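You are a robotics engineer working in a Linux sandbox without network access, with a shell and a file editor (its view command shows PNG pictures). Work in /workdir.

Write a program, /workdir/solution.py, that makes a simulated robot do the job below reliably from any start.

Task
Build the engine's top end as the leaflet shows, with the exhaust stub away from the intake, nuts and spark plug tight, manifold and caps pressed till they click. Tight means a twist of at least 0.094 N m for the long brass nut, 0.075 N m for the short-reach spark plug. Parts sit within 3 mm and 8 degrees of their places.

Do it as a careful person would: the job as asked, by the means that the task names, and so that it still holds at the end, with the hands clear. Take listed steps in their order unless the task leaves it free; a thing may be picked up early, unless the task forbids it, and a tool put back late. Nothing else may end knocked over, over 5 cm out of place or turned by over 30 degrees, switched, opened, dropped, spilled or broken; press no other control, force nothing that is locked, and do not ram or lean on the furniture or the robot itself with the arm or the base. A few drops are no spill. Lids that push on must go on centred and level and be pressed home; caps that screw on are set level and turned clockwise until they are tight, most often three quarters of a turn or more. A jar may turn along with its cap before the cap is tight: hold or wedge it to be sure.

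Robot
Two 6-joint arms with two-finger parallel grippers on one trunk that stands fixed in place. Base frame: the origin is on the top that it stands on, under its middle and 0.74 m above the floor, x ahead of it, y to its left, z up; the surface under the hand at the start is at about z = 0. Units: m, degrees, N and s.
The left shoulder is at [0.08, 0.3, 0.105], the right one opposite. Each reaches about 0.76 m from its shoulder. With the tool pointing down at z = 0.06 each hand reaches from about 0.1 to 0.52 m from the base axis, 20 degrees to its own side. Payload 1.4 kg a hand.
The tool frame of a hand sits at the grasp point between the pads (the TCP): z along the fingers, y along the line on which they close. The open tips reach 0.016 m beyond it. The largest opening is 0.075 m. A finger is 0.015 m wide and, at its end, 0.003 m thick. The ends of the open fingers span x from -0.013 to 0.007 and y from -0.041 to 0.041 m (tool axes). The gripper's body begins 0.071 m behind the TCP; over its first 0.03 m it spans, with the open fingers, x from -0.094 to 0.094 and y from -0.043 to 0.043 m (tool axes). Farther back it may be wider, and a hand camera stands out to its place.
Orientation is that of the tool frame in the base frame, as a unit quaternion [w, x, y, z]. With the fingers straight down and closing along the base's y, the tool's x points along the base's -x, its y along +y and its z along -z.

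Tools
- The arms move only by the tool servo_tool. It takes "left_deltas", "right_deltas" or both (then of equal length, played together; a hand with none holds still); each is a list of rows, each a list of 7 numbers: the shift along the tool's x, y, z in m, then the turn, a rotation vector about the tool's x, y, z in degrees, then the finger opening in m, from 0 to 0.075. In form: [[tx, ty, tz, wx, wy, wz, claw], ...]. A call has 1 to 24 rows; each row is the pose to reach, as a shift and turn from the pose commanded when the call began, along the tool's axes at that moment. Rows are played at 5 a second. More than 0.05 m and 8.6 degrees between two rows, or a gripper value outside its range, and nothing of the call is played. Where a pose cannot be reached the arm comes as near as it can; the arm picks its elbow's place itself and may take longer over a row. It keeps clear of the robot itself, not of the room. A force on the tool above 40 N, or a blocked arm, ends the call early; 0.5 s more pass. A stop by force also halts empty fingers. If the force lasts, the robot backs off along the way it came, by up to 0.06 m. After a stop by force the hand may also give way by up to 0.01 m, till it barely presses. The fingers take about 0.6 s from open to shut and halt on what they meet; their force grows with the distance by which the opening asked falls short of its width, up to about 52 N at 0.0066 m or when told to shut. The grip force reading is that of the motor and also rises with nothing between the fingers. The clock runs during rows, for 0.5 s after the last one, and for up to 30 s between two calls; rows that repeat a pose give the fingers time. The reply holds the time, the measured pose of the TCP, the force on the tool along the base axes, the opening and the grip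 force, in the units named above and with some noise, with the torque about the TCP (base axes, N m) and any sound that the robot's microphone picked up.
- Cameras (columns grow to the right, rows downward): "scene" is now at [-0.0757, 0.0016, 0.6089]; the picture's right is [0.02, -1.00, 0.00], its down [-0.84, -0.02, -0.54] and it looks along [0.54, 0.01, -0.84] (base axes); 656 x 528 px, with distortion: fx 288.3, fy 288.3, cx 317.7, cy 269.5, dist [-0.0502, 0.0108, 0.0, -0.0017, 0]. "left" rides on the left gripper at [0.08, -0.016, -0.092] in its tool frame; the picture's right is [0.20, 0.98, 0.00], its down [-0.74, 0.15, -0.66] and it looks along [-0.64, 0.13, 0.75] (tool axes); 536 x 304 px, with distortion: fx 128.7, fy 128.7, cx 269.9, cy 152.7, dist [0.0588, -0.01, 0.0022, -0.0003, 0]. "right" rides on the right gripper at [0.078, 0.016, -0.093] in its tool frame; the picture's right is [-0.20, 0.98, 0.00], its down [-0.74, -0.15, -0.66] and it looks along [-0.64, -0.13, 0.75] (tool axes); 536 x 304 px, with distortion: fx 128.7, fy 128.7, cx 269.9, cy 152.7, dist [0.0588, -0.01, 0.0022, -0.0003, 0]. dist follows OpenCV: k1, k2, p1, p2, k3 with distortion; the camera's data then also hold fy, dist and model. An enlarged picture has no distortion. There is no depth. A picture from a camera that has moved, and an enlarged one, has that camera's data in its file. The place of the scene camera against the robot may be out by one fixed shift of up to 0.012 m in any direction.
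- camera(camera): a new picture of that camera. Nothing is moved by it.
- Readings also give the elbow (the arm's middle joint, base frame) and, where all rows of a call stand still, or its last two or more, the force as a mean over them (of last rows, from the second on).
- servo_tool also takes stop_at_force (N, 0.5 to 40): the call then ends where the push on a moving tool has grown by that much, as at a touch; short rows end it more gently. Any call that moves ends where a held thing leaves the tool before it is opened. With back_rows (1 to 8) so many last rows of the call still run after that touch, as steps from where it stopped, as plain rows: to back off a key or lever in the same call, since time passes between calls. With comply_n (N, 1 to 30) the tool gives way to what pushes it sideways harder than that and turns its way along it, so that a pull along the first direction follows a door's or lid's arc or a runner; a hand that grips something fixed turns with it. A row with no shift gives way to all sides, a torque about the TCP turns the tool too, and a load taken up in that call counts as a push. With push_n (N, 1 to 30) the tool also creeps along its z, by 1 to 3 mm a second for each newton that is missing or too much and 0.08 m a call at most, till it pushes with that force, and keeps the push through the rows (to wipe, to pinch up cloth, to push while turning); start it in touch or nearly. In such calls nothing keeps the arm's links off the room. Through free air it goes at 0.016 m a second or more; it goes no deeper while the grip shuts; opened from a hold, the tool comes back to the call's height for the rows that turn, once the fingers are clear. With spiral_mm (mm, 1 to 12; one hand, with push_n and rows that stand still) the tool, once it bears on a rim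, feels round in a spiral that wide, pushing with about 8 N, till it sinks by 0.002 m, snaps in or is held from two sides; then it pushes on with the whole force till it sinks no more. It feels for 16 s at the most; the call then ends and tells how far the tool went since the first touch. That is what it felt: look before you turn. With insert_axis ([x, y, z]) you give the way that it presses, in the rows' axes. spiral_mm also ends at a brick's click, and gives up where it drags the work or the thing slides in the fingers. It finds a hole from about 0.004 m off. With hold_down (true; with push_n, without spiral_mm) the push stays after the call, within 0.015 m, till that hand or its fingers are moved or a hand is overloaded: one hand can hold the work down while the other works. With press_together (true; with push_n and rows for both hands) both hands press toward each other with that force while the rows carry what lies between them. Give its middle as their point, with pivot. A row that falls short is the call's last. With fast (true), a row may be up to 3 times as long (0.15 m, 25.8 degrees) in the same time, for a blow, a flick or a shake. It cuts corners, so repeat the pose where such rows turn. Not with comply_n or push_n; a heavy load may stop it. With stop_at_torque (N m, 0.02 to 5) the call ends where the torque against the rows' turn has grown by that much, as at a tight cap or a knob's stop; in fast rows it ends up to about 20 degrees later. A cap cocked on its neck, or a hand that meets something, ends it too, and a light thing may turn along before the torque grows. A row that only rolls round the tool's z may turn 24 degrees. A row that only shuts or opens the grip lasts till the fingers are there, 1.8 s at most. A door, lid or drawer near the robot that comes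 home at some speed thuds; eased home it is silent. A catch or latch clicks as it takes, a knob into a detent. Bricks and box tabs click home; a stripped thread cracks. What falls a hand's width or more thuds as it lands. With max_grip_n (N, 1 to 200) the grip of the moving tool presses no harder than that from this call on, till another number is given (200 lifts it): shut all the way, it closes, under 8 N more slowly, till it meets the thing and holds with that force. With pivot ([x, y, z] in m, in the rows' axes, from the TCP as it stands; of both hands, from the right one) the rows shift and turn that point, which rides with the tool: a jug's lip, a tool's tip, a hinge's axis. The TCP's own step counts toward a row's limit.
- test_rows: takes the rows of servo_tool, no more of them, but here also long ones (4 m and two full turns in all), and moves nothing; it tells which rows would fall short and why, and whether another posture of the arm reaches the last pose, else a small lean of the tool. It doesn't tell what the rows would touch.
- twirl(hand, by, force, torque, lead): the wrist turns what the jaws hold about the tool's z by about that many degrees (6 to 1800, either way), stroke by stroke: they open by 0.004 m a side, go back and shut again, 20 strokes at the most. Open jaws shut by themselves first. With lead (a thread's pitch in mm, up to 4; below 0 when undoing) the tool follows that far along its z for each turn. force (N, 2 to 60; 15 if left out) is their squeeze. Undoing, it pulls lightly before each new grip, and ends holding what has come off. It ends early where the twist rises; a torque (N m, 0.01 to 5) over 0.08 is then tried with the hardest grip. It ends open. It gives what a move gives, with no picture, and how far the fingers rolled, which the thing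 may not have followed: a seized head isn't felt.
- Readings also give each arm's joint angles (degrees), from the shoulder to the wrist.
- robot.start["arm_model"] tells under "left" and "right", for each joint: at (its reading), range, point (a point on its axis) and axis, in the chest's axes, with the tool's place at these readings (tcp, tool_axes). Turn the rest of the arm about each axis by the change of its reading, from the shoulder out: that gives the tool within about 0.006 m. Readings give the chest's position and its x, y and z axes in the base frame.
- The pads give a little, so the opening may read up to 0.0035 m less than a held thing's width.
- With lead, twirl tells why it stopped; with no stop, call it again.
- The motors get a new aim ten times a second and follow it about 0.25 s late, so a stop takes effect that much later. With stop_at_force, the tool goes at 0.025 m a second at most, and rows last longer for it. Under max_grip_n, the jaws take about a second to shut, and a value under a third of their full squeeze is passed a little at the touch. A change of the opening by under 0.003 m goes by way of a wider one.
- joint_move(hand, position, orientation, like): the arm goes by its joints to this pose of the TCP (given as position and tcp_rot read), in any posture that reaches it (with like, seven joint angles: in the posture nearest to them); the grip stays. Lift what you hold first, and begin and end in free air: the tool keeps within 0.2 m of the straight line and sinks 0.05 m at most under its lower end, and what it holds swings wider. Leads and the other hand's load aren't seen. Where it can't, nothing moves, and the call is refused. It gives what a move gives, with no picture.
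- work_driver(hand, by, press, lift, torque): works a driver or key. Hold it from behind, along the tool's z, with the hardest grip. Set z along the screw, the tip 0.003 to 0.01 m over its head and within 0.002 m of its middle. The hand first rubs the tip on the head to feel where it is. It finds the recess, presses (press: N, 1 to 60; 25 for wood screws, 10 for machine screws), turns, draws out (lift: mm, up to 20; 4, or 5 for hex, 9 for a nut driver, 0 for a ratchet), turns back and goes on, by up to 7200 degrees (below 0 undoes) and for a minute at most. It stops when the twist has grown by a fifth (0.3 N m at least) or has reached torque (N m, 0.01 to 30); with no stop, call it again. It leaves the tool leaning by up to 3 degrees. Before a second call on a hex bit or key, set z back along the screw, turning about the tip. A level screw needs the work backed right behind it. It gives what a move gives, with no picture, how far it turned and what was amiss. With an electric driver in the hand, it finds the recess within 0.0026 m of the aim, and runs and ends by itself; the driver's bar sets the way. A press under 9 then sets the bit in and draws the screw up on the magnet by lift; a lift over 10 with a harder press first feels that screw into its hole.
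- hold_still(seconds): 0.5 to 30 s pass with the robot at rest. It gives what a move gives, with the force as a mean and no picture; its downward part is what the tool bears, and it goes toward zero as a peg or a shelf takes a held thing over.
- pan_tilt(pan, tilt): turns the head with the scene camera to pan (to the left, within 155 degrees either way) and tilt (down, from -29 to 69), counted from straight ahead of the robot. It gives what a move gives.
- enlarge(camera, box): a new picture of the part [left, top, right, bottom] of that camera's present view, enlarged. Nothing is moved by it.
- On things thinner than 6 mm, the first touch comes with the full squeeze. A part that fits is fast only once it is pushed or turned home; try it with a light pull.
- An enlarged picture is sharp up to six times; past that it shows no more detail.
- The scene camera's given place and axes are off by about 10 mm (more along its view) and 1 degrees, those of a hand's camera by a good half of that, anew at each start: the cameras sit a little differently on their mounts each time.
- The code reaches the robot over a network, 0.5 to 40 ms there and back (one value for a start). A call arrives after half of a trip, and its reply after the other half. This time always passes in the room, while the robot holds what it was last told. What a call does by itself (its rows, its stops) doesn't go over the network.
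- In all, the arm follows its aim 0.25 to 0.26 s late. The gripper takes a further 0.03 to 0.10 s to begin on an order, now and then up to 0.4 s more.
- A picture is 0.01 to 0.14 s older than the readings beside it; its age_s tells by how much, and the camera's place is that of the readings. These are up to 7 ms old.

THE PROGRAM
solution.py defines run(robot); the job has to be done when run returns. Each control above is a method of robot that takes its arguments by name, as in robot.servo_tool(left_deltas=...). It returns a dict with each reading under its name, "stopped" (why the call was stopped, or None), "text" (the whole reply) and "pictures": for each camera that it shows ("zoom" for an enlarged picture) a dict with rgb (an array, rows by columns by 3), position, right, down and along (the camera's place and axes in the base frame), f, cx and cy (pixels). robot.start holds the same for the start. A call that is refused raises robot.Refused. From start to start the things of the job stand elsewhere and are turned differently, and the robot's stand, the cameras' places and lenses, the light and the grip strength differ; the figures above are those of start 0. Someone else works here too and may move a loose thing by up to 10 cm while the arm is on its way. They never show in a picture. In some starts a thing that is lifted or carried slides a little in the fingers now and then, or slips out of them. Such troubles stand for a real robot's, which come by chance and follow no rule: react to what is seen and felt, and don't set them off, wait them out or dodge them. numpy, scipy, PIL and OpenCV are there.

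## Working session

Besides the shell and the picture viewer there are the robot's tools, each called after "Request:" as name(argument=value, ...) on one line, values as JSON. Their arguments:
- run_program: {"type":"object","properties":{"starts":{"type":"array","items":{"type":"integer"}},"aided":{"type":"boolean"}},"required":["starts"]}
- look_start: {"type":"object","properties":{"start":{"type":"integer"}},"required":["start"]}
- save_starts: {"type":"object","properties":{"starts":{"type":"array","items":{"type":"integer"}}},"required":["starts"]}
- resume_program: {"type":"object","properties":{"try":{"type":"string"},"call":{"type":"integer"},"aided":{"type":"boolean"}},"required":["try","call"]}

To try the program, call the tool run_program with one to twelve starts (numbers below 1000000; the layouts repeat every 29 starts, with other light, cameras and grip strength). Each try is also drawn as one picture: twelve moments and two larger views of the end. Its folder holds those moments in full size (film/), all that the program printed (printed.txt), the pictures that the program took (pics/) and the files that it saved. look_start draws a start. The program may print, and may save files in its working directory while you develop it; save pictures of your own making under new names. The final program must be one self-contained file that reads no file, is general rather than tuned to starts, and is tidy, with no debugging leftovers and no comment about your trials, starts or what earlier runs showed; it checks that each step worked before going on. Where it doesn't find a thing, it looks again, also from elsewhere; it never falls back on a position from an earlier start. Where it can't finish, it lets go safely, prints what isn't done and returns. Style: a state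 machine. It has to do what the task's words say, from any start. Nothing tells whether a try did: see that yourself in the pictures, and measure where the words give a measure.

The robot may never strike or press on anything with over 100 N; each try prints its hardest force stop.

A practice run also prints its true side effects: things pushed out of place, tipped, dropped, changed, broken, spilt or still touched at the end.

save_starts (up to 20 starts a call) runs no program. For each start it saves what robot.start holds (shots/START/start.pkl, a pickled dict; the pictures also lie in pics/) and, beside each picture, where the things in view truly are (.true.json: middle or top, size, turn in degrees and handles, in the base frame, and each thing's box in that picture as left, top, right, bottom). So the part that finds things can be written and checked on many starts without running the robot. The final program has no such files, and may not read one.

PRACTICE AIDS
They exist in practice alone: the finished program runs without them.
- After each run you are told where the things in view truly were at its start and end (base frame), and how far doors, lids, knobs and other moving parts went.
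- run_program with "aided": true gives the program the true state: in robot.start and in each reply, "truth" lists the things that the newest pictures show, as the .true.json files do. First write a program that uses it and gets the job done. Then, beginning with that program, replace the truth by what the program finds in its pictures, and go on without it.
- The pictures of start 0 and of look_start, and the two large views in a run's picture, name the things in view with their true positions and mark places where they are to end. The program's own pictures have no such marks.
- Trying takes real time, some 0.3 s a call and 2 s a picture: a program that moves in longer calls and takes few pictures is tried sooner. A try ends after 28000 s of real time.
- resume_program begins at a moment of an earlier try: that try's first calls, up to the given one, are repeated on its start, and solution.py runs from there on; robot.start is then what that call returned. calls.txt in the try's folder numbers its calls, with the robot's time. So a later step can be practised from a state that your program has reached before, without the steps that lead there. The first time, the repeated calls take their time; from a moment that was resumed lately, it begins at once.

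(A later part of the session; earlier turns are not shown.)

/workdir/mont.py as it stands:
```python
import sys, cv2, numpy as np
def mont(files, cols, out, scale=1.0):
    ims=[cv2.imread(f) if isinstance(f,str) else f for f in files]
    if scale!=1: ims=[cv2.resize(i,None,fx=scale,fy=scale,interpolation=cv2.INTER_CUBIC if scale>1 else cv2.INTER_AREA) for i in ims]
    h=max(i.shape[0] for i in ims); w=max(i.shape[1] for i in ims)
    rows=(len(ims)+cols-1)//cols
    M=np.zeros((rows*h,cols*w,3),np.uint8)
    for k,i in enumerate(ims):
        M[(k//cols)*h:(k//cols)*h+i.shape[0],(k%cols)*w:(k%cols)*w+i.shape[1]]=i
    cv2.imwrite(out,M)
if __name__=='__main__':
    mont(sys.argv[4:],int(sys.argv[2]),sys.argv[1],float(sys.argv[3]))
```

```bash
cd /workdir && cat src/h_planning.py; cat dev/du.py dev/base0.py; cat solution.py
```

```text
# ---------------------------------------------------------------- planning ways and grasps

def balls(arm, frames):
    """Middles and radii of balls that cover the camera, the wrist and the forearm."""
    lens = apply(arm.mount, (0, 0, -12))
    on_tool = [lens, 0.65 * lens + (0, 0, -42), 0.3 * lens + (0, 0, -84), (-44, 0, -115), (-44, 0, -166)]
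    elbow, wrist = frames[2, :3, 3], frames[3, :3, 3]
    forearm = wrist + np.linspace(0, 1, 5)[:, None] * (elbow - wrist)
    return np.r_[apply(frames[-1], on_tool), forearm], np.array([18, 10, 10, 42, 42, 42, 40, 40, 40, 45])


def room(arm, q, solids, opening, carried=None):
    """How far the arm at these readings stays from the solids and from itself, less a margin that grows with
    the distance from the fingertips."""
    frames = arm.frames(q)
    skin = hand_skin(opening) if carried is None else np.r_[hand_skin(opening), carried]
    middles, radii = balls(arm, frames)
    points = np.r_[apply(frames[-1], skin), middles[:4]]
    margins = np.r_[0.04 * np.maximum(TIP - skin[:, 2], 0), radii[:4] + 3]
    x, y, z = apply(inv(frames[1]), points).T
    own = np.sqrt(x * x + y * y + (z - np.clip(z, 0, 264)) ** 2) - 42
    hand = (np.minimum(distances(solids, points), own) - margins).min()
    return float(min(hand, (distances(solids, middles[4:], 90.0) - radii[4:] - 5).min()))


def raised(arm, q, height):
    """Readings with the tool that much higher, leaning outward no more than the wrist needs."""
    T = shift(z=height) @ chain(arm.hand, q)[-1]
    for lean in range(0, 80, 3):
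        higher = joints(arm.hand, nudged(T, np.r_[0, 0, 0, -lean * turn(2, q[0])[:3, 1]]))
        if leeway(higher) >= min(leeway(q), 1.0) - 0.01:
            return higher
    return None


def route(arm, goal):
    """The corners of a way from the arm's aim to the goal: up, across and down."""
    solids, opening = arm.world.solids(), arm.opening
    carried = apply(arm.grip, arm.held.kind.skin) if arm.held else None
    ladders = []
    for q in (arm.aim, goal):
        rungs = [q] + [raised(arm, q, height) for height in (25, 55, 90, 130, 170, 210, 250)]
        ladders.append([rung for rung in rungs if rung is not None])

    def clearance(a, b, enough):
        count = int(np.abs((b - a) * (8, 8, 6, 5, 3, 2.5)).sum() / 22) + 2
        least = enough
        for k in sorted(range(count), key=lambda k: k % 4):
            least = min(least, room(arm, a + (b - a) * k / (count - 1), solids, opening, carried))
            if least < enough:
                break
        return least

    pairs = sorted(itertools.product(*(range(len(ladder)) for ladder in ladders)), key=sum)
    for enough in (14.0, 5.0):
        for tucked in (False, True):
            for up, down in pairs:
                a, b = ladders[0][up], ladders[1][down]
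                across = [a, np.r_[a[0], -15, 0, 60, 0, a[5]], np.r_[b[0], -15, 0, 60, 0, b[5]], b] if tucked else [a, b]
                if all(clearance(p, q, enough) >= enough for p, q in zip(across, across[1:])):
                    return ladders[0][1:up + 1] + across[1:-1] + ladders[1][down::-1]
    raise Setback("no clear way")


def strain(q):
    """The cost of a posture: infinite out of reach, high near the ends of the joints."""
    if leeway(q) < 1:
        return math.inf
    return (max(0.0, 6 - leeway(q)) / 4) ** 2 + (q[5] / 200) ** 2 + (q[4] / 100) ** 2 + (q[1] / 110) ** 2


def crowding(clearance):
    return math.inf if clearance < 0 else (max(0.0, 6 - clearance) / 3.5) ** 3


def grasp_pose(hold, azimuth, lean):
    """The tool's pose in the part's frame. The camera's side of the hand rises with the lean."""
    _, bottom, top, depth = hold
    cosine, sine = math.cos(math.radians(lean)), math.sin(math.radians(lean))
    inward = depth - 5.5 * (abs(cosine) + abs(sine))
    height = top - inward if cosine > -0.01 else bottom + inward
    return shift(z=height) @ turn(2, azimuth) @ turn(1, lean) @ DOWN @ shift(z=5.5 - TIP)


def floor_lift(tool, width, opening):
    """How far the tool has to rise for the closing fingertips to pass over the table, boards and rails."""
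    tips = FINGER_SKIN[FINGER_SKIN[:, 2] > 2]
    points = apply(tool, np.concatenate([(tips + (0, each / 2, 0)) * (1, side, 1)
                                         for each in (width, (width + opening) / 2, opening) for side in (1, -1)]))
    floor = ((beside(FLOORS, points) < 1.2) * FLOORS[:, 7:]).max(0)
    return max(0.0, float((floor + 0.3 - points[:, 2]).max()))


class Grasp:
    """One way to take a part that has the pose T."""

    def __init__(self, arm, kind, T, hold, azimuth, lean):
        self.arm, self.kind, self.T, self.hold, self.azimuth, self.lean = arm, kind, T, hold, azimuth, lean
        self.tool = T @ grasp_pose(hold, azimuth, lean)
        self.opening, self.overlap = hold[0] + 14, 0.0
        slant = 180 - tilt_of(self.tool)
        self.cost = math.inf
        if slant < 62 and abs(self.tool[2, 1]) < 0.55:
            self.cost = (slant / 35) ** 2 + (4 * self.tool[2, 1]) ** 2 + kind.holds.index(hold)
            self.cost += strain(arm.reading(self.tool))

    def fitted(self, solids):
        """Chooses the opening and the height that suit the surroundings, and gives the whole cost."""
        width, bottom, top, _ = self.hold
        highest = apply(self.T, [(0, 0, bottom), (0, 0, top)])[:, 2].max()
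        plain, best = self.T @ grasp_pose(self.hold, self.azimuth, self.lean), math.inf
        for spare, shallow, price in ((14, 0, 0.0), (9, 0, 0.6), (5.5, 0, 2.0), (7, 4, 2.5)):
            if self.cost + price >= best:
                break
            tool = shift(z=max(shallow, floor_lift(plain, width, width + spare))) @ plain
            tips = apply(tool, [[(x, y * width / 2, TIP) for x in (-5.5, 5.5)] for y in (-1, 1)])
            overlap, q = highest - tips[..., 2].min(1).max(), self.arm.reading(tool)
            if overlap < 2.2 or leeway(q) < 1:
                continue
            cost = self.cost + price + 0.4 * max(0.0, 5 - overlap) + crowding(room(self.arm, q, solids, width + spare))
            if cost < best:
                best, self.tool, self.opening, self.overlap = cost, tool, width + spare, overlap
        return best


def grasps(arms, kind, T):
    """The reachable ways to take a part, not yet checked for room."""
    flipped = about(T, kind.middle)(np.r_[0, 0, 0, 180 * T[:3, 1]])
    poses = [each for each in (T, flipped) if each[2, 2] > -0.5] if kind.reversible else [T]
    found = []
    for P, hold, lean in itertools.product(poses, kind.holds, range(-180, 180, 5)):
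        if hold is kind.holds[-1] or abs(lean) <= 70:
            for azimuth in range(0, 360, kind.facets or 15):
                if (P @ turn(2, azimuth) @ turn(1, lean))[2, 2] > 0.45:
                    found += [Grasp(arm, kind, P, hold, azimuth, lean) for arm in arms]
    return [grasp for grasp in found if grasp.cost < math.inf]


class Placing:
    """The best way for an arm to bring a part, which has the pose grip in the tool's frame, to its seat."""

    ABOVE = 9.0

    def __init__(self, arm, step, grip, width, solids):
        self.cost, self.seat, self.release = math.inf, step.seat, 0.0
        options = []
        for yaw in range(0, 360, 15 if step.kind.period < 180 else step.kind.period):
            seat = step.seat @ turn(2, yaw)
            over = arm.reading(shift(z=step.entry + self.ABOVE) @ seat @ inv(grip))
            options.append((strain(over) + ((180 - tilt_of(grip)) / 35) ** 2, yaw, seat))
        for cost, _, seat in sorted(options, key=lambda each: each[:2]):
            for release in np.linspace(0, step.slide, 1 + math.ceil(step.slide / 4)):
                if cost + 0.06 * release >= self.cost:
                    break
                q = arm.reading(shift(z=release) @ seat @ inv(grip))
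                if leeway(q) >= 1:
                    total = cost + 0.06 * release + crowding(room(arm, q, solids, width + 7) + 1.5)
                    if total < self.cost:
                        self.cost, self.seat, self.release = total, seat, release


class Planner:
    """Finds how to get a part to its seat: at once, or by way of a place where it is set down differently."""

    def __init__(self, world, arms, step, part, shunned):
        self.world, self.arms, self.step, self.part, self.shunned = world, arms, step, part, shunned
        self.solids = world.solids(but=part)
        self.things = np.array([each for each in self.solids if not (each == FLOORS).all(1).any()])
        self._placings = {}

    def placing_cost(self, grasp):
        kind = grasp.kind
        key = grasp.arm.hand, grasp.hold, grasp.lean, grasp.azimuth % kind.period if kind.period >= 180 else 0
        if key not in self._placings:
            grip = inv(grasp_pose(grasp.hold, key[3], grasp.lean))
            self._placings[key] = Placing(grasp.arm, self.step, grip, grasp.hold[0], self.solids).cost
        return self._placings[key]

    def options(self, T):
        found = grasps(self.arms, self.part.kind, T)
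        for grasp in found:
            grasp.cost += sum(2.0 for arm, tool in self.shunned if arm is grasp.arm and norm(gap(tool, grasp.tool)) < 25)
        return found

    def direct(self, T):
        """The cheapest grasp of the part at T with which it can be fitted, and its cost."""
        best = math.inf, None
        bounded = [(grasp.cost + (grasp.lean / 35) ** 2, grasp) for grasp in self.options(T) if abs(grasp.lean) <= 70]
        for bound, grasp in sorted(bounded, key=lambda each: each[0]):
            if bound >= best[0]:
                break
            placing = self.placing_cost(grasp)
            if grasp.cost + placing < best[0]:
                best = min(best, (grasp.fitted(self.things) + placing, grasp), key=lambda each: each[0])
        return best
import numpy as np, json, glob, cv2, pickle
np.set_printoptions(precision=4,suppress=True,linewidth=170)
def rundir(run): return '/workdir/runs/%03d_start%d'%run if isinstance(run,tuple) else sorted(glob.glob(f'/workdir/runs/{run}*'))[0]
def load(run,n):
    f=glob.glob(f'{rundir(run)}/pics/{int(n):03d}_*.png')[0]
    c={k:(np.array(v) if isinstance(v,list) else v) for k,v in json.load(open(f[:-4]+'.json')).items()}
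    c['rgb']=cv2.imread(f)[:,:,::-1].copy(); return c
def log(run): return pickle.load(open(rundir(run)+'/log.pkl','rb'))
def ray(c,u,v): return c['along']+c['right']*(u-c['cx'])/c['f']+c['down']*(v-c['cy'])/c['f']
def hit(c,u,v,val,ax=2):
    d=ray(c,u,v); return c['position']+d*(val-c['position'][ax])/d[ax]
def src(*names):
    import __main__
    for f in sorted(glob.glob('/workdir/src/*.py')):
        if not names or f.split('/')[-1][0] in names[0]:
            exec(compile(open(f).read(),f,'exec'),__main__.__dict__)
def draw(view,items,scale=2,im=None,crop=None):
    im=cv2.resize(view.rgb[:,:,::-1],None,fx=scale,fy=scale,interpolation=cv2.INTER_CUBIC) if im is None else im
    cols=[(0,255,0),(0,0,255),(255,0,255),(255,255,0),(0,255,255)]
    for k,uv in enumerate(items):
        for u,v in (np.asarray(uv)+0.5)*scale-0.5:
            if abs(u)<1e4 and abs(v)<1e4: cv2.circle(im,(int(round(u)),int(round(v))),1 if scale>1 else 0,cols[k%5],-1)
    return im
import sys; sys.path.insert(0,'/workdir')
from mont import mont
def pics(run):
    fs=sorted((int(f.split('/')[-1].split('_')[0]) for f in glob.glob(rundir(run)+'/pics/*.png') if '/000_' not in f))
    return [(n,e) for n,e in zip(fs,[l for l in log(run) if l['pics']])]
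def tool(e,h):
    from scipy.spatial.transform import Rotation
    w,x,y,z=e[h+'_tcp_rot']; T=np.eye(4); T[:3,:3]=Rotation.from_quat([x,y,z,w]).as_matrix(); T[:3,3]=1000*np.array(e[h+'_position']); return T
import numpy as np, pickle, time
from scipy.spatial.transform import Rotation
def rot(v): return Rotation.from_rotvec(np.asarray(v,float)).as_matrix()
def rotvec(R): return Rotation.from_matrix(R).as_rotvec()
def Rx(d): return rot([np.radians(d),0,0])
def Ry(d): return rot([0,np.radians(d),0])
def Rz(d): return rot([0,0,np.radians(d)])
def pose(R=None,p=(0,0,0)):
    T=np.eye(4); T[:3,3]=p
    if R is not None: T[:3,:3]=R
    return T
inv=np.linalg.inv
SIDE={'left':1,'right':-1}
DOWN=np.diag([-1.,1,-1])
TOOL=pose(np.array([[0,0,1.],[0,1,0],[-1,0,0]]),[0.1663,0,-0.044])
def qstd(hand,j):
    s=SIDE[hand]
    return np.array([-s*j[0],j[1],j[3]-90,j[4],s*(j[5]-90),-s*j[6]])
def frames(hand,q):
    T=pose(Rz(q[0]),[0.06,0.3*SIDE[hand],0.105]); out=[T]
    for R,p in ((Ry(q[1]),[0.02,0,0]),(Ry(q[2]),[0,0,0.264]),(Ry(q[3]),[0.245,0,0.06]),(Rz(q[4]),[0.074,0,0]),(Rx(q[5]),[0,0,0])):
        T=T@pose(R,p); out.append(T)
    return out+[T@TOOL]
def fk(hand,q): return frames(hand,q)[-1]
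def ik(hand,T):
    F=T@inv(TOOL); w=F[:3,3]-[0.06,0.3*SIDE[hand],0.105]
    a=np.degrees(np.arctan2(w[1],w[0])); M=Rz(-a)@F[:3,:3]
    q5=np.degrees(np.arcsin(M[1,0])); ph=np.arctan2(-M[2,0],M[0,0])
    N=Rz(-q5)@Ry(-np.degrees(ph))@M; q6=np.degrees(np.arctan2(N[2,1],N[1,1]))
    r=np.hypot(w[0],w[1])-0.02-0.074*np.cos(ph); h=w[2]+0.074*np.sin(ph)
    L1,L2=0.264,np.hypot(0.245,0.06); c=(r*r+h*h-L1*L1-L2*L2)/(2*L1*L2)
    if abs(c)>1: return None
    b=np.arccos(c); q2=np.arctan2(r,h)-np.arctan2(L2*np.sin(b),L1+L2*np.cos(b))
    q3=b-np.arctan2(0.245,0.06)
    return np.array([a,np.degrees(q2),np.degrees(q3),np.degrees(ph-q2-q3),q5,q6])
def margin(hand,T):
    q=ik(hand,T)
    if q is None: return -99
    lo=np.array([-173 if hand=='left' else -148,-88,-70,-88,-88,-118]); hi=np.array([148 if hand=='left' else 173,118,85,88,88,118])
    return min((q-lo).min(),(hi-q).min())
class Rig:
    def __init__(s,robot):
        s.robot=robot; s.r=robot.start; s.log=[]; s.claw={'left':0.075,'right':0.075}; s.n=0
    def T(s,hand):
        w,x,y,z=s.r[hand+'_tcp_rot']
        return pose(Rotation.from_quat([x,y,z,w]).as_matrix(),s.r[hand+'_position'])
    def q(s,hand): return qstd(hand,s.r[hand+'_joint angles'])
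    def call(s,name,**k):
        r=getattr(s.robot,name)(**k); s.n+=1
        if 'time' in r: s.r=r
        e={a:b for a,b in s.r.items() if a not in('pictures','truth')}; e['call']=(name,k); e['n']=s.n; e['tag']=getattr(s,'tag',None); e['truth']=r.get('truth'); e['text']=r['text']
        e['pics']={c:{a:b for a,b in p.items() if a!='rgb'} for c,p in r['pictures'].items()}
        s.log.append(e); pickle.dump(s.log,open('log.pkl','wb'))
        return r
    def play(s,hand,poses,**k):
        T0=s.T(hand)
        while poses:
            rows=[]
            for T in poses[:24]:
                D=inv(T0)@T; rows.append([*map(float,D[:3,3]),*map(float,np.degrees(rotvec(D[:3,:3]))),s.claw[hand]])
            T0=poses[:24][-1]; poses=poses[24:]
            r=s.call('servo_tool',**{hand+'_deltas':rows},**k)
        return r
    def line(s,hand,T,step=0.045,**k):
        A=s.T(hand); v=rotvec(A[:3,:3].T@T[:3,:3]); d=T[:3,3]-A[:3,3]
        n=int(max(np.linalg.norm(d)/step,np.degrees(np.linalg.norm(v))/8.3))+1
        return s.play(hand,[pose(A[:3,:3]@rot(v*i/n),A[:3,3]+d*i/n) for i in range(1,n+1)],**k)
    def joints(s,hand,q1):
        q0=s.q(hand)
        for n in range(1,200):
            P=[fk(hand,q0+(q1-q0)*i/n) for i in range(n+1)]
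            if all(np.linalg.norm(a[:3,3]-b[:3,3])<0.045 and np.linalg.norm(rotvec(a[:3,:3].T@b[:3,:3]))<0.14 for a,b in zip(P,P[1:])): break
        return s.play(hand,P[1:])
def project(c,P):
    d=np.atleast_2d(P)-c['position']; z=d@c['along']; x=d@c['right']/z; y=d@c['down']/z
    if 'dist' in c:
        k1,k2,p1,p2,k3=c['dist']; r2=x*x+y*y; g=1+k1*r2+k2*r2*r2
        x,y=x*g+2*p1*x*y+p2*(r2+2*x*x),y*g+p1*(r2+2*y*y)+2*p2*x*y
    return np.c_[x*c['f']+c['cx'],y*c['f']+c['cy']]
def zoom_at(rig,cam,c,P,k):
    h,w=c['rgb'].shape[:2]; u,v=project(c,P)[0]; a,b=w/k/2,h/k/2
    u=np.clip(u,a,w-a); v=np.clip(v,b,h-b)
    return rig.call('enlarge',camera=cam,box=[float(u-a),float(v-b),float(u+a),float(v+b)])
import sys; sys.path.insert(0,'/workdir/dev')
from base0 import *
def run(robot):
    rig=Rig(robot); h='right'; C=[rig.T(h)]
    def go(P,**k):
        rows=[]
        for T in P:
            D=inv(C[0])@T; rows.append([*map(float,D[:3,3]),*map(float,np.degrees(rotvec(D[:3,:3]))),rig.claw[h]])
        C[0]=P[-1]; rig.call('servo_tool',right_deltas=rows,**k)
    T=pose(Rz(50)@Ry(-20)@DOWN,[0.29,-0.04,0.23]); q0=ik(h,C[0]); q=ik(h,T); qm=np.array([0,-10,0,70,0,0.])
    rig.tag='go'; go([fk(h,q0+(qm-q0)*i/12) for i in range(1,13)]); go([fk(h,qm+(q-qm)*i/14) for i in range(1,15)])
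    for i in range(6): rig.tag='zero'; go([T]*(1 if i<3 else 6))
    for i in range(10): rig.tag='tiny'; go([T@pose(None,[1e-5*(i%2*2-1),0,0])])
    for i in range(10): rig.tag='0.2'; go([T@pose(None,[1e-4*(i%2*2-1),0,0])])
    for i in range(10): rig.tag='0.2x6'; go([T@pose(None,[1e-4*(k%2*2-1),0,0]) for k in range(6)])
    for j in (4,3,0,1):
        for d in [.1]*8+[-.1]*12+[.1]*4:
            q=q+d*np.eye(6)[j]; rig.tag='j%d %+.1f'%(j+1,d); go([fk(h,q)])
```

View /workdir/start0/pics/000_scene.png

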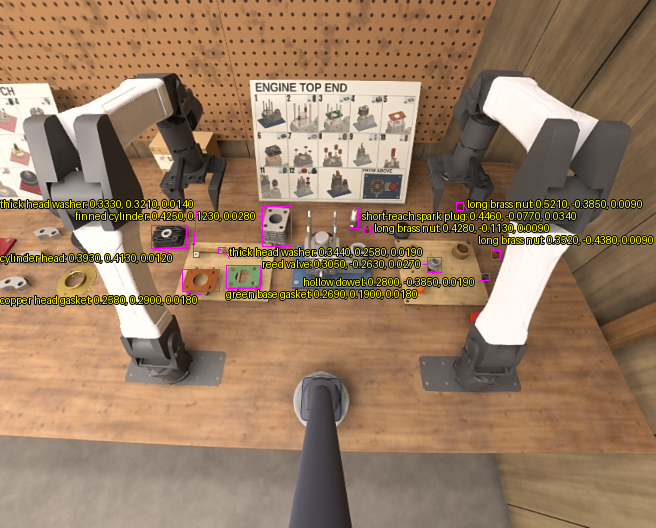

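```bash
cd /workdir && cat dev/f2.py dev/sc.py dev/d1.py mont.py mp.py lt.py; ls runs | head -50; ls tmp | head -80; ls runs/006_start0 runs/006_start0/pics | head -70
```

```text
from du import *
src('acd'); exec(open('bal.py').read())
def finger(x0,r0,t0,x1,r1,t1,i1,z1,x2,r2,t2,i2,z2,x3,r3,t3,i3,z3,ra,za,o3,o2):
    rows=[(-60,x3,r3-5,i3+1,t3,o3),(z3,x3,r3,i3,t3,o3),(z2,x2,r2,i2,t2,o2),(z1,x1,r1,i1,t1,0),(za,x0,ra,0,t0+.3,0),(16,x0,r0,0,t0,0)]
    rings=[np.array([(x-o,t,z),(r,t,z),(r,i,z),(x,i,z)]) for z,x,r,i,t,o in rows]
    rings.append(np.broadcast_to(rings[-1].mean(0),(4,3)))
    return loft(rings,2).where(lambda x,y,z:z>-50)
P=dict(x0=5.5,r0=-5,t0=2.4,x1=6,r1=-17,t1=4.5,i1=0,z1=-6,x2=6,r2=-25,t2=7.5,i2=1,z2=-20,x3=6,r3=-40,t3=25,i3=4,z3=-48,ra=-8,za=12,o3=2,o2=0)
def both(w,**P):
    F=finger(**P).at(0,w/2); return F+F.moved(np.diag([1.,-1,1,1]))
if __name__=='__main__':
  G=[]
  for s in (0,1,2,3,4,6,8,9,10,12,16,17):
    for h in SIDE:
        V=[]
        for n,e in pics((6,s)):
            if e['tag'][:2]==('own',h):
                v=View(load((6,s),n)); v.M=inv(tool(e,h))@v.read; v.w=1000*e[h+'_grip_width']; V.append(v)
        best=None
        ol=[outline(both(v.w,**P),np.eye(4),v.M[:3,3]) for v in V]
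        for dz in range(-20,21,4):
            sc=sum(v.slide(*v.trace(inv(v.M@shift(0,0,dz)),*o),45) for v,o in zip(V,ol)); j,i=np.unravel_index(sc.argmax(),sc.shape)
            if best is None or sc.max()>best[0]: best=(sc.max(),np.r_[-(np.array([i,j])-45)*(108-dz)/V[0].f,dz])
        f=Fit([(v,*o,lambda x,v=v:inv(v.M@shift(*best[1])@nudged(np.eye(4),x))) for v,o in zip(V,ol)],[8]*3+[.03]*3,10)
        for v in V: v.T=v.M@shift(*best[1])@nudged(np.eye(4),f.x)
        print(s,h,round(f.score,2),(best[1]+f.x[:3]).round(1),f.x[3:].round(2),end=' | ')
        G.append((s,h,V))
  keys=[k for k in P if k not in('x0','i1','za')]; n=len(keys)
  P={k:v+0.00137*(1+i%5)*(k in keys) for i,(k,v) in enumerate(P.items())}
  for reach in (8,6,6,4,4,3,3):
    Js,pl,st=[],[],[]; cache={}
    for g,(s,h,V) in enumerate(G):
        for v in V:
            if v.w not in cache:
                S=both(v.w,**P); cache[v.w]=S,[(both(v.w,**{**P,k:P[k]+1e-5}).edges[:,0]-S.edges[:,0])/1e-5 for k in keys]
            S,dS=cache[v.w]
            ch=vis_idx(S,np.eye(4),v.eye); uv,nm=v.trace(inv(v.T),S.edges[ch,0],S.edges[ch,1]); ok=v.shows(uv); ch,uv,nm=ch[ok],uv[ok],nm[ok]; p=S.edges[ch,0]
            J=np.zeros((len(ch),n+6*len(G)))
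            for j in range(n): J[:,j]=((v.project(p+0.01*dS[j][ch])-uv)*nm).sum(1)/0.01
            for j in range(6): J[:,n+6*g+j]=((v.pixels(apply(inv(nudged(v.T,0.01*np.eye(6)[j])),p))-uv)*nm).sum(1)/0.01
            a,b=v.crossings(uv,nm,reach); Js.append(J);pl.append(a);st.append(b)
    J,pl,st=map(np.concatenate,(Js,pl,st)); step=np.zeros(J.shape[1])
    x0=np.r_[np.zeros(n),np.concatenate([gap(V[0].M,V[0].T) for s,h,V in G])]; pr=np.r_[[.3]*n,np.tile([0,0,0,20,20,20],len(G))]
    for sg in np.geomspace(reach/2,max(0.7,reach/6),6):
        sh=st*np.exp(-0.5*((pl-(J@step)[:,None])/sg)**2); t=sh.sum(1)+1e-9; w=t/(t+0.3)
        step=np.linalg.solve(J.T@(J*w[:,None])+np.diag(pr+.01),J.T@(w*(sh*pl).sum(1)/t)-pr*x0)
    for j,k in enumerate(keys): P[k]+=step[j]
    for g,(s,h,V) in enumerate(G):
        for v in V: v.T=nudged(v.T,step[n+6*g:n+6*g+6])
  print({k:round(float(v),1) for k,v in P.items()},w.mean())
  D=np.array([gap(V[0].M,V[0].T) for s,h,V in G]); print(D.mean(0),D.std(0),D[:2])
  pickle.dump((P,{(s,h):gap(V[0].M,V[0].T) for s,h,V in G}),open('f2.pkl','wb'))
  mont([over(v,both(v.w,**P),2)[:,150:900] for v in (G[1][2][0],G[1][2][2],G[4][2][1],G[6][2][2])],2,'../tmp/a.png',0.9)
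# scene tiles of run 6 in the bench frame, with truth moved to the bench frame
from du import *
src('acd'); exec(open('bal.py').read())
from scipy.optimize import least_squares
import os
PE,out=pickle.load(open('ba3.pkl','rb'))
STARTS=(0,1,2,3,4,6,8,9,10,12,16,17)
def calib(s):
    D=[o for o in out if o['s']==s and o['h']!='scene']
    for o in D: o['q']=joints(o['h'],o['tool']); o['tau']=burden(chain(o['h'],o['q']),0)
    m=np.tile(np.r_[np.zeros(6),0,.02,.03,.39,.26,.14,np.zeros(6)],2)
    def res(x):
        r=[]
        for o in D:
            k=o['h']=='right'; p=x[3+18*k:21+18*k]
            r.append(gap(chain(o['h'],o['q']+p[:6]+p[6:12]*o['tau'])[-1]@nudged(np.eye(4),p[12:18]),shift(o['E'][0]+x[0],o['E'][1]+x[1])@turn(2,x[2])@o['T']@inv(o['M']))*[1,1,1,4,4,4]/0.6)
        r.append((x[3:]-m)/np.tile(np.r_[1,.5,1,2,1.5,2,[.01,.05,.1,.4,.2,.2],[.7]*3,[.2]*3],2))
        return np.concatenate(r)
    x=least_squares(res,np.zeros(39),loss='soft_l1').x
    return shift(*(D[0]['E'][:2]+x[:2]))@turn(2,x[2]),{'left':x[3:21],'right':x[21:]}
if not os.path.exists('sc.pkl'): pickle.dump({s:calib(s) for s in STARTS},open('sc.pkl','wb'))
CAL=pickle.load(open('sc.pkl','rb'))
def tiles(s):
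    T=[o for o in out if o['s']==s and o['h']=='scene'][0]['T']; V=[]; tr=[]
    for n,e in pics((6,s)):
        if e['tag'][0]=='tile':
            v=View(load((6,s),n)); v.T=T; V.append(v)
        for t in e['truth'] or []:
            t={k:t[k] for k in ('name','centre','yaw','tilt')}
            if t not in tr: tr.append(t)
    for t in tr: t['p']=apply(inv(CAL[s][0]),1000*np.array(t['centre'])); t['yaw']-=yaw_of(CAL[s][0])
    return V,tr
def best(V,p): return min(V,key=lambda v:np.abs(v.project(p)-(328,264)).max())
def crop(V,p,r=60,k=3):
    v=best(V,p); u=v.project(p); return cv2.resize(cv2.getRectSubPix(v.rgb[:,:,::-1].copy(),(2*r,2*r),tuple(map(float,u))),None,fx=k,fy=k,interpolation=cv2.INTER_CUBIC)
if __name__=='__main__':
    ims=[]
    for s,nm in [(16,'plug'),(1,'plug'),(4,'plug'),(3,'plug'),(9,'plug'),(3,'reed'),(4,'reed'),(10,'reed'),(1,'reed'),(6,'reed'),(16,'cylinder'),(4,'cylinder'),(17,'cylinder'),(12,'cylinder'),(8,'head')]:
        V,tr=tiles(s); t=[t for t in tr if t['name'].endswith(nm) or t['name'].startswith('reed') and nm=='reed'][0]; ims.append(crop(V,t['p'],*((90,2) if nm in('cylinder','head') else (60,3))))
    mont(ims,5,'../tmp/a.png')
import os; os.environ['OMP_NUM_THREADS']='1'; os.environ['OPENBLAS_NUM_THREADS']='1'
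exec(open('sc.py').read().split("if __name__")[0].replace("src('acd')","src('abcdef')"))
import time
NM={DOWEL:'hollow',NUT:'long',WASHER:'thick',BASE_GASKET:'green',HEAD_GASKET:'copper',CYLINDER:'finned',HEAD:'cylinder',SUPPRESSOR:'orange',REED:'reed',PLUG:'short',MANIFOLD:'intake',DUST_CAP:'red'}
for s in map(int,sys.argv[1:]):
    V,tr=tiles(s); W=World(); W.calibration.x[:4]=[*CAL[s][0][:3,3],yaw_of(CAL[s][0])]; W.leaflet=shift(215,-10); t0=time.time()
    for k,n in ((CYLINDER,1),(HEAD,1),(BASE_GASKET,1),(HEAD_GASKET,1),(MANIFOLD,1),(DUST_CAP,1),(SUPPRESSOR,1),(PLUG,1),(REED,1),(NUT,4),(WASHER,4),(DOWEL,2)):
        S=W.solids(); S=S[S[:,7]>18]
        ps=sightings(W,V,k,(0,),lambda p,m:beside(S,p).min(0)>-m,6+4*n); keep=[]
        for p in ps:
            if all(norm(p.middle-o.middle)>k.radius for o in keep): keep.append(p)
        T=[t for t in tr if t['name'].startswith(NM[k])]
        print(s,k.name[:9],[t['tilt'] for t in T if t['tilt']] or '',' | '.join('%s %.2f %.2f %s'%('T' if min([norm(t['p']-p.middle) for t in T]+[99])<12 else '-',p.score,p.rough,' '.join('%.1f'%x for x in p.tint)) for p in keep[:n+1]))
        W.parts+=[p for p in keep[:n] if p.score>0.5]
    print(time.time()-t0)
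import sys, cv2, numpy as np
def mont(files, cols, out, scale=1.0):
    ims=[cv2.imread(f) if isinstance(f,str) else f for f in files]
    if scale!=1: ims=[cv2.resize(i,None,fx=scale,fy=scale,interpolation=cv2.INTER_CUBIC if scale>1 else cv2.INTER_AREA) for i in ims]
    h=max(i.shape[0] for i in ims); w=max(i.shape[1] for i in ims)
    rows=(len(ims)+cols-1)//cols
    M=np.zeros((rows*h,cols*w,3),np.uint8)
    for k,i in enumerate(ims):
        M[(k//cols)*h:(k//cols)*h+i.shape[0],(k%cols)*w:(k%cols)*w+i.shape[1]]=i
    cv2.imwrite(out,M)
if __name__=='__main__':
    mont(sys.argv[4:],int(sys.argv[2]),sys.argv[1],float(sys.argv[3]))
import sys,glob
from mont import mont
out,cols,scale,run=sys.argv[1:5]
d=sorted(glob.glob(f'/workdir/runs/{run}*'))[0]
mont([glob.glob(f'{d}/pics/{int(n):03d}_*.png')[0] for n in sys.argv[5:]],int(cols),f'/workdir/tmp/{out}.png',float(scale))
import json,glob
def things(s):
    out=[]
    for c in ('scene','left','right'):
        for t in json.load(open(f'shots/{s}/pics/000_{c}.true.json'))['things']:
            t.pop('box',None)
            if t not in out: out.append(t)
    return out
if __name__=='__main__':
    from collections import defaultdict
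    D=defaultdict(list)
    for s in range(20):
        for t in things(s): D[t['name']].append((s,t))
    for n,l in D.items():
        print(n, {tuple(t['size']) for s,t in l}, {k for s,t in l for k in t})
        print('   ',' | '.join(f"{s}:{int(t['centre'][0]*1000)},{int(t['centre'][1]*1000)},{int(t['foot_top_z'][0]*1000)}"+(f" y{t['yaw']:.0f}" if 'gasket' in n or 'cyl' in n or 'reed' in n else '')+(f" T{t['tilt']}" if t['tilt'] else '') for s,t in l))
002_start0
003_start0
003_start1
003_start2
003_start3
004_start0
005_start0
006_start0
006_start1
006_start10
006_start12
006_start16
006_start17
006_start2
006_start3
006_start4
006_start6
006_start8
006_start9
007_start0
008_start0
a.png
b.png
runs/006_start0:
calls.txt
film
film.png
log.pkl
pics
printed.txt
solution.py

runs/006_start0/pics:
000_left.json
000_left.png
000_right.json
000_right.png
000_scene.json
000_scene.png
004_zoom.json
004_zoom.png
006_zoom.json
006_zoom.png
009_zoom.json
009_zoom.png
014_zoom.json
014_zoom.png
016_zoom.json
016_zoom.png
018_zoom.json
018_zoom.png
021_scene.json
021_scene.png
022_zoom.json
022_zoom.png
023_zoom.json
023_zoom.png
024_zoom.json
024_zoom.png
025_zoom.json
025_zoom.png
026_zoom.json
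026_zoom.png
027_zoom.json
027_zoom.png
028_zoom.json
028_zoom.png
029_zoom.json
029_zoom.png
030_zoom.json
030_zoom.png
031_zoom.json
031_zoom.png
032_zoom.json
032_zoom.png
033_zoom.json
033_zoom.png
034_zoom.json
034_zoom.png
039_zoom.json
039_zoom.png
042_zoom.json
042_zoom.png
046_zoom.json
046_zoom.png
049_zoom.json
049_zoom.png
053_zoom.json
053_zoom.png
056_zoom.json
056_zoom.png
060_zoom.json
060_zoom.png
```

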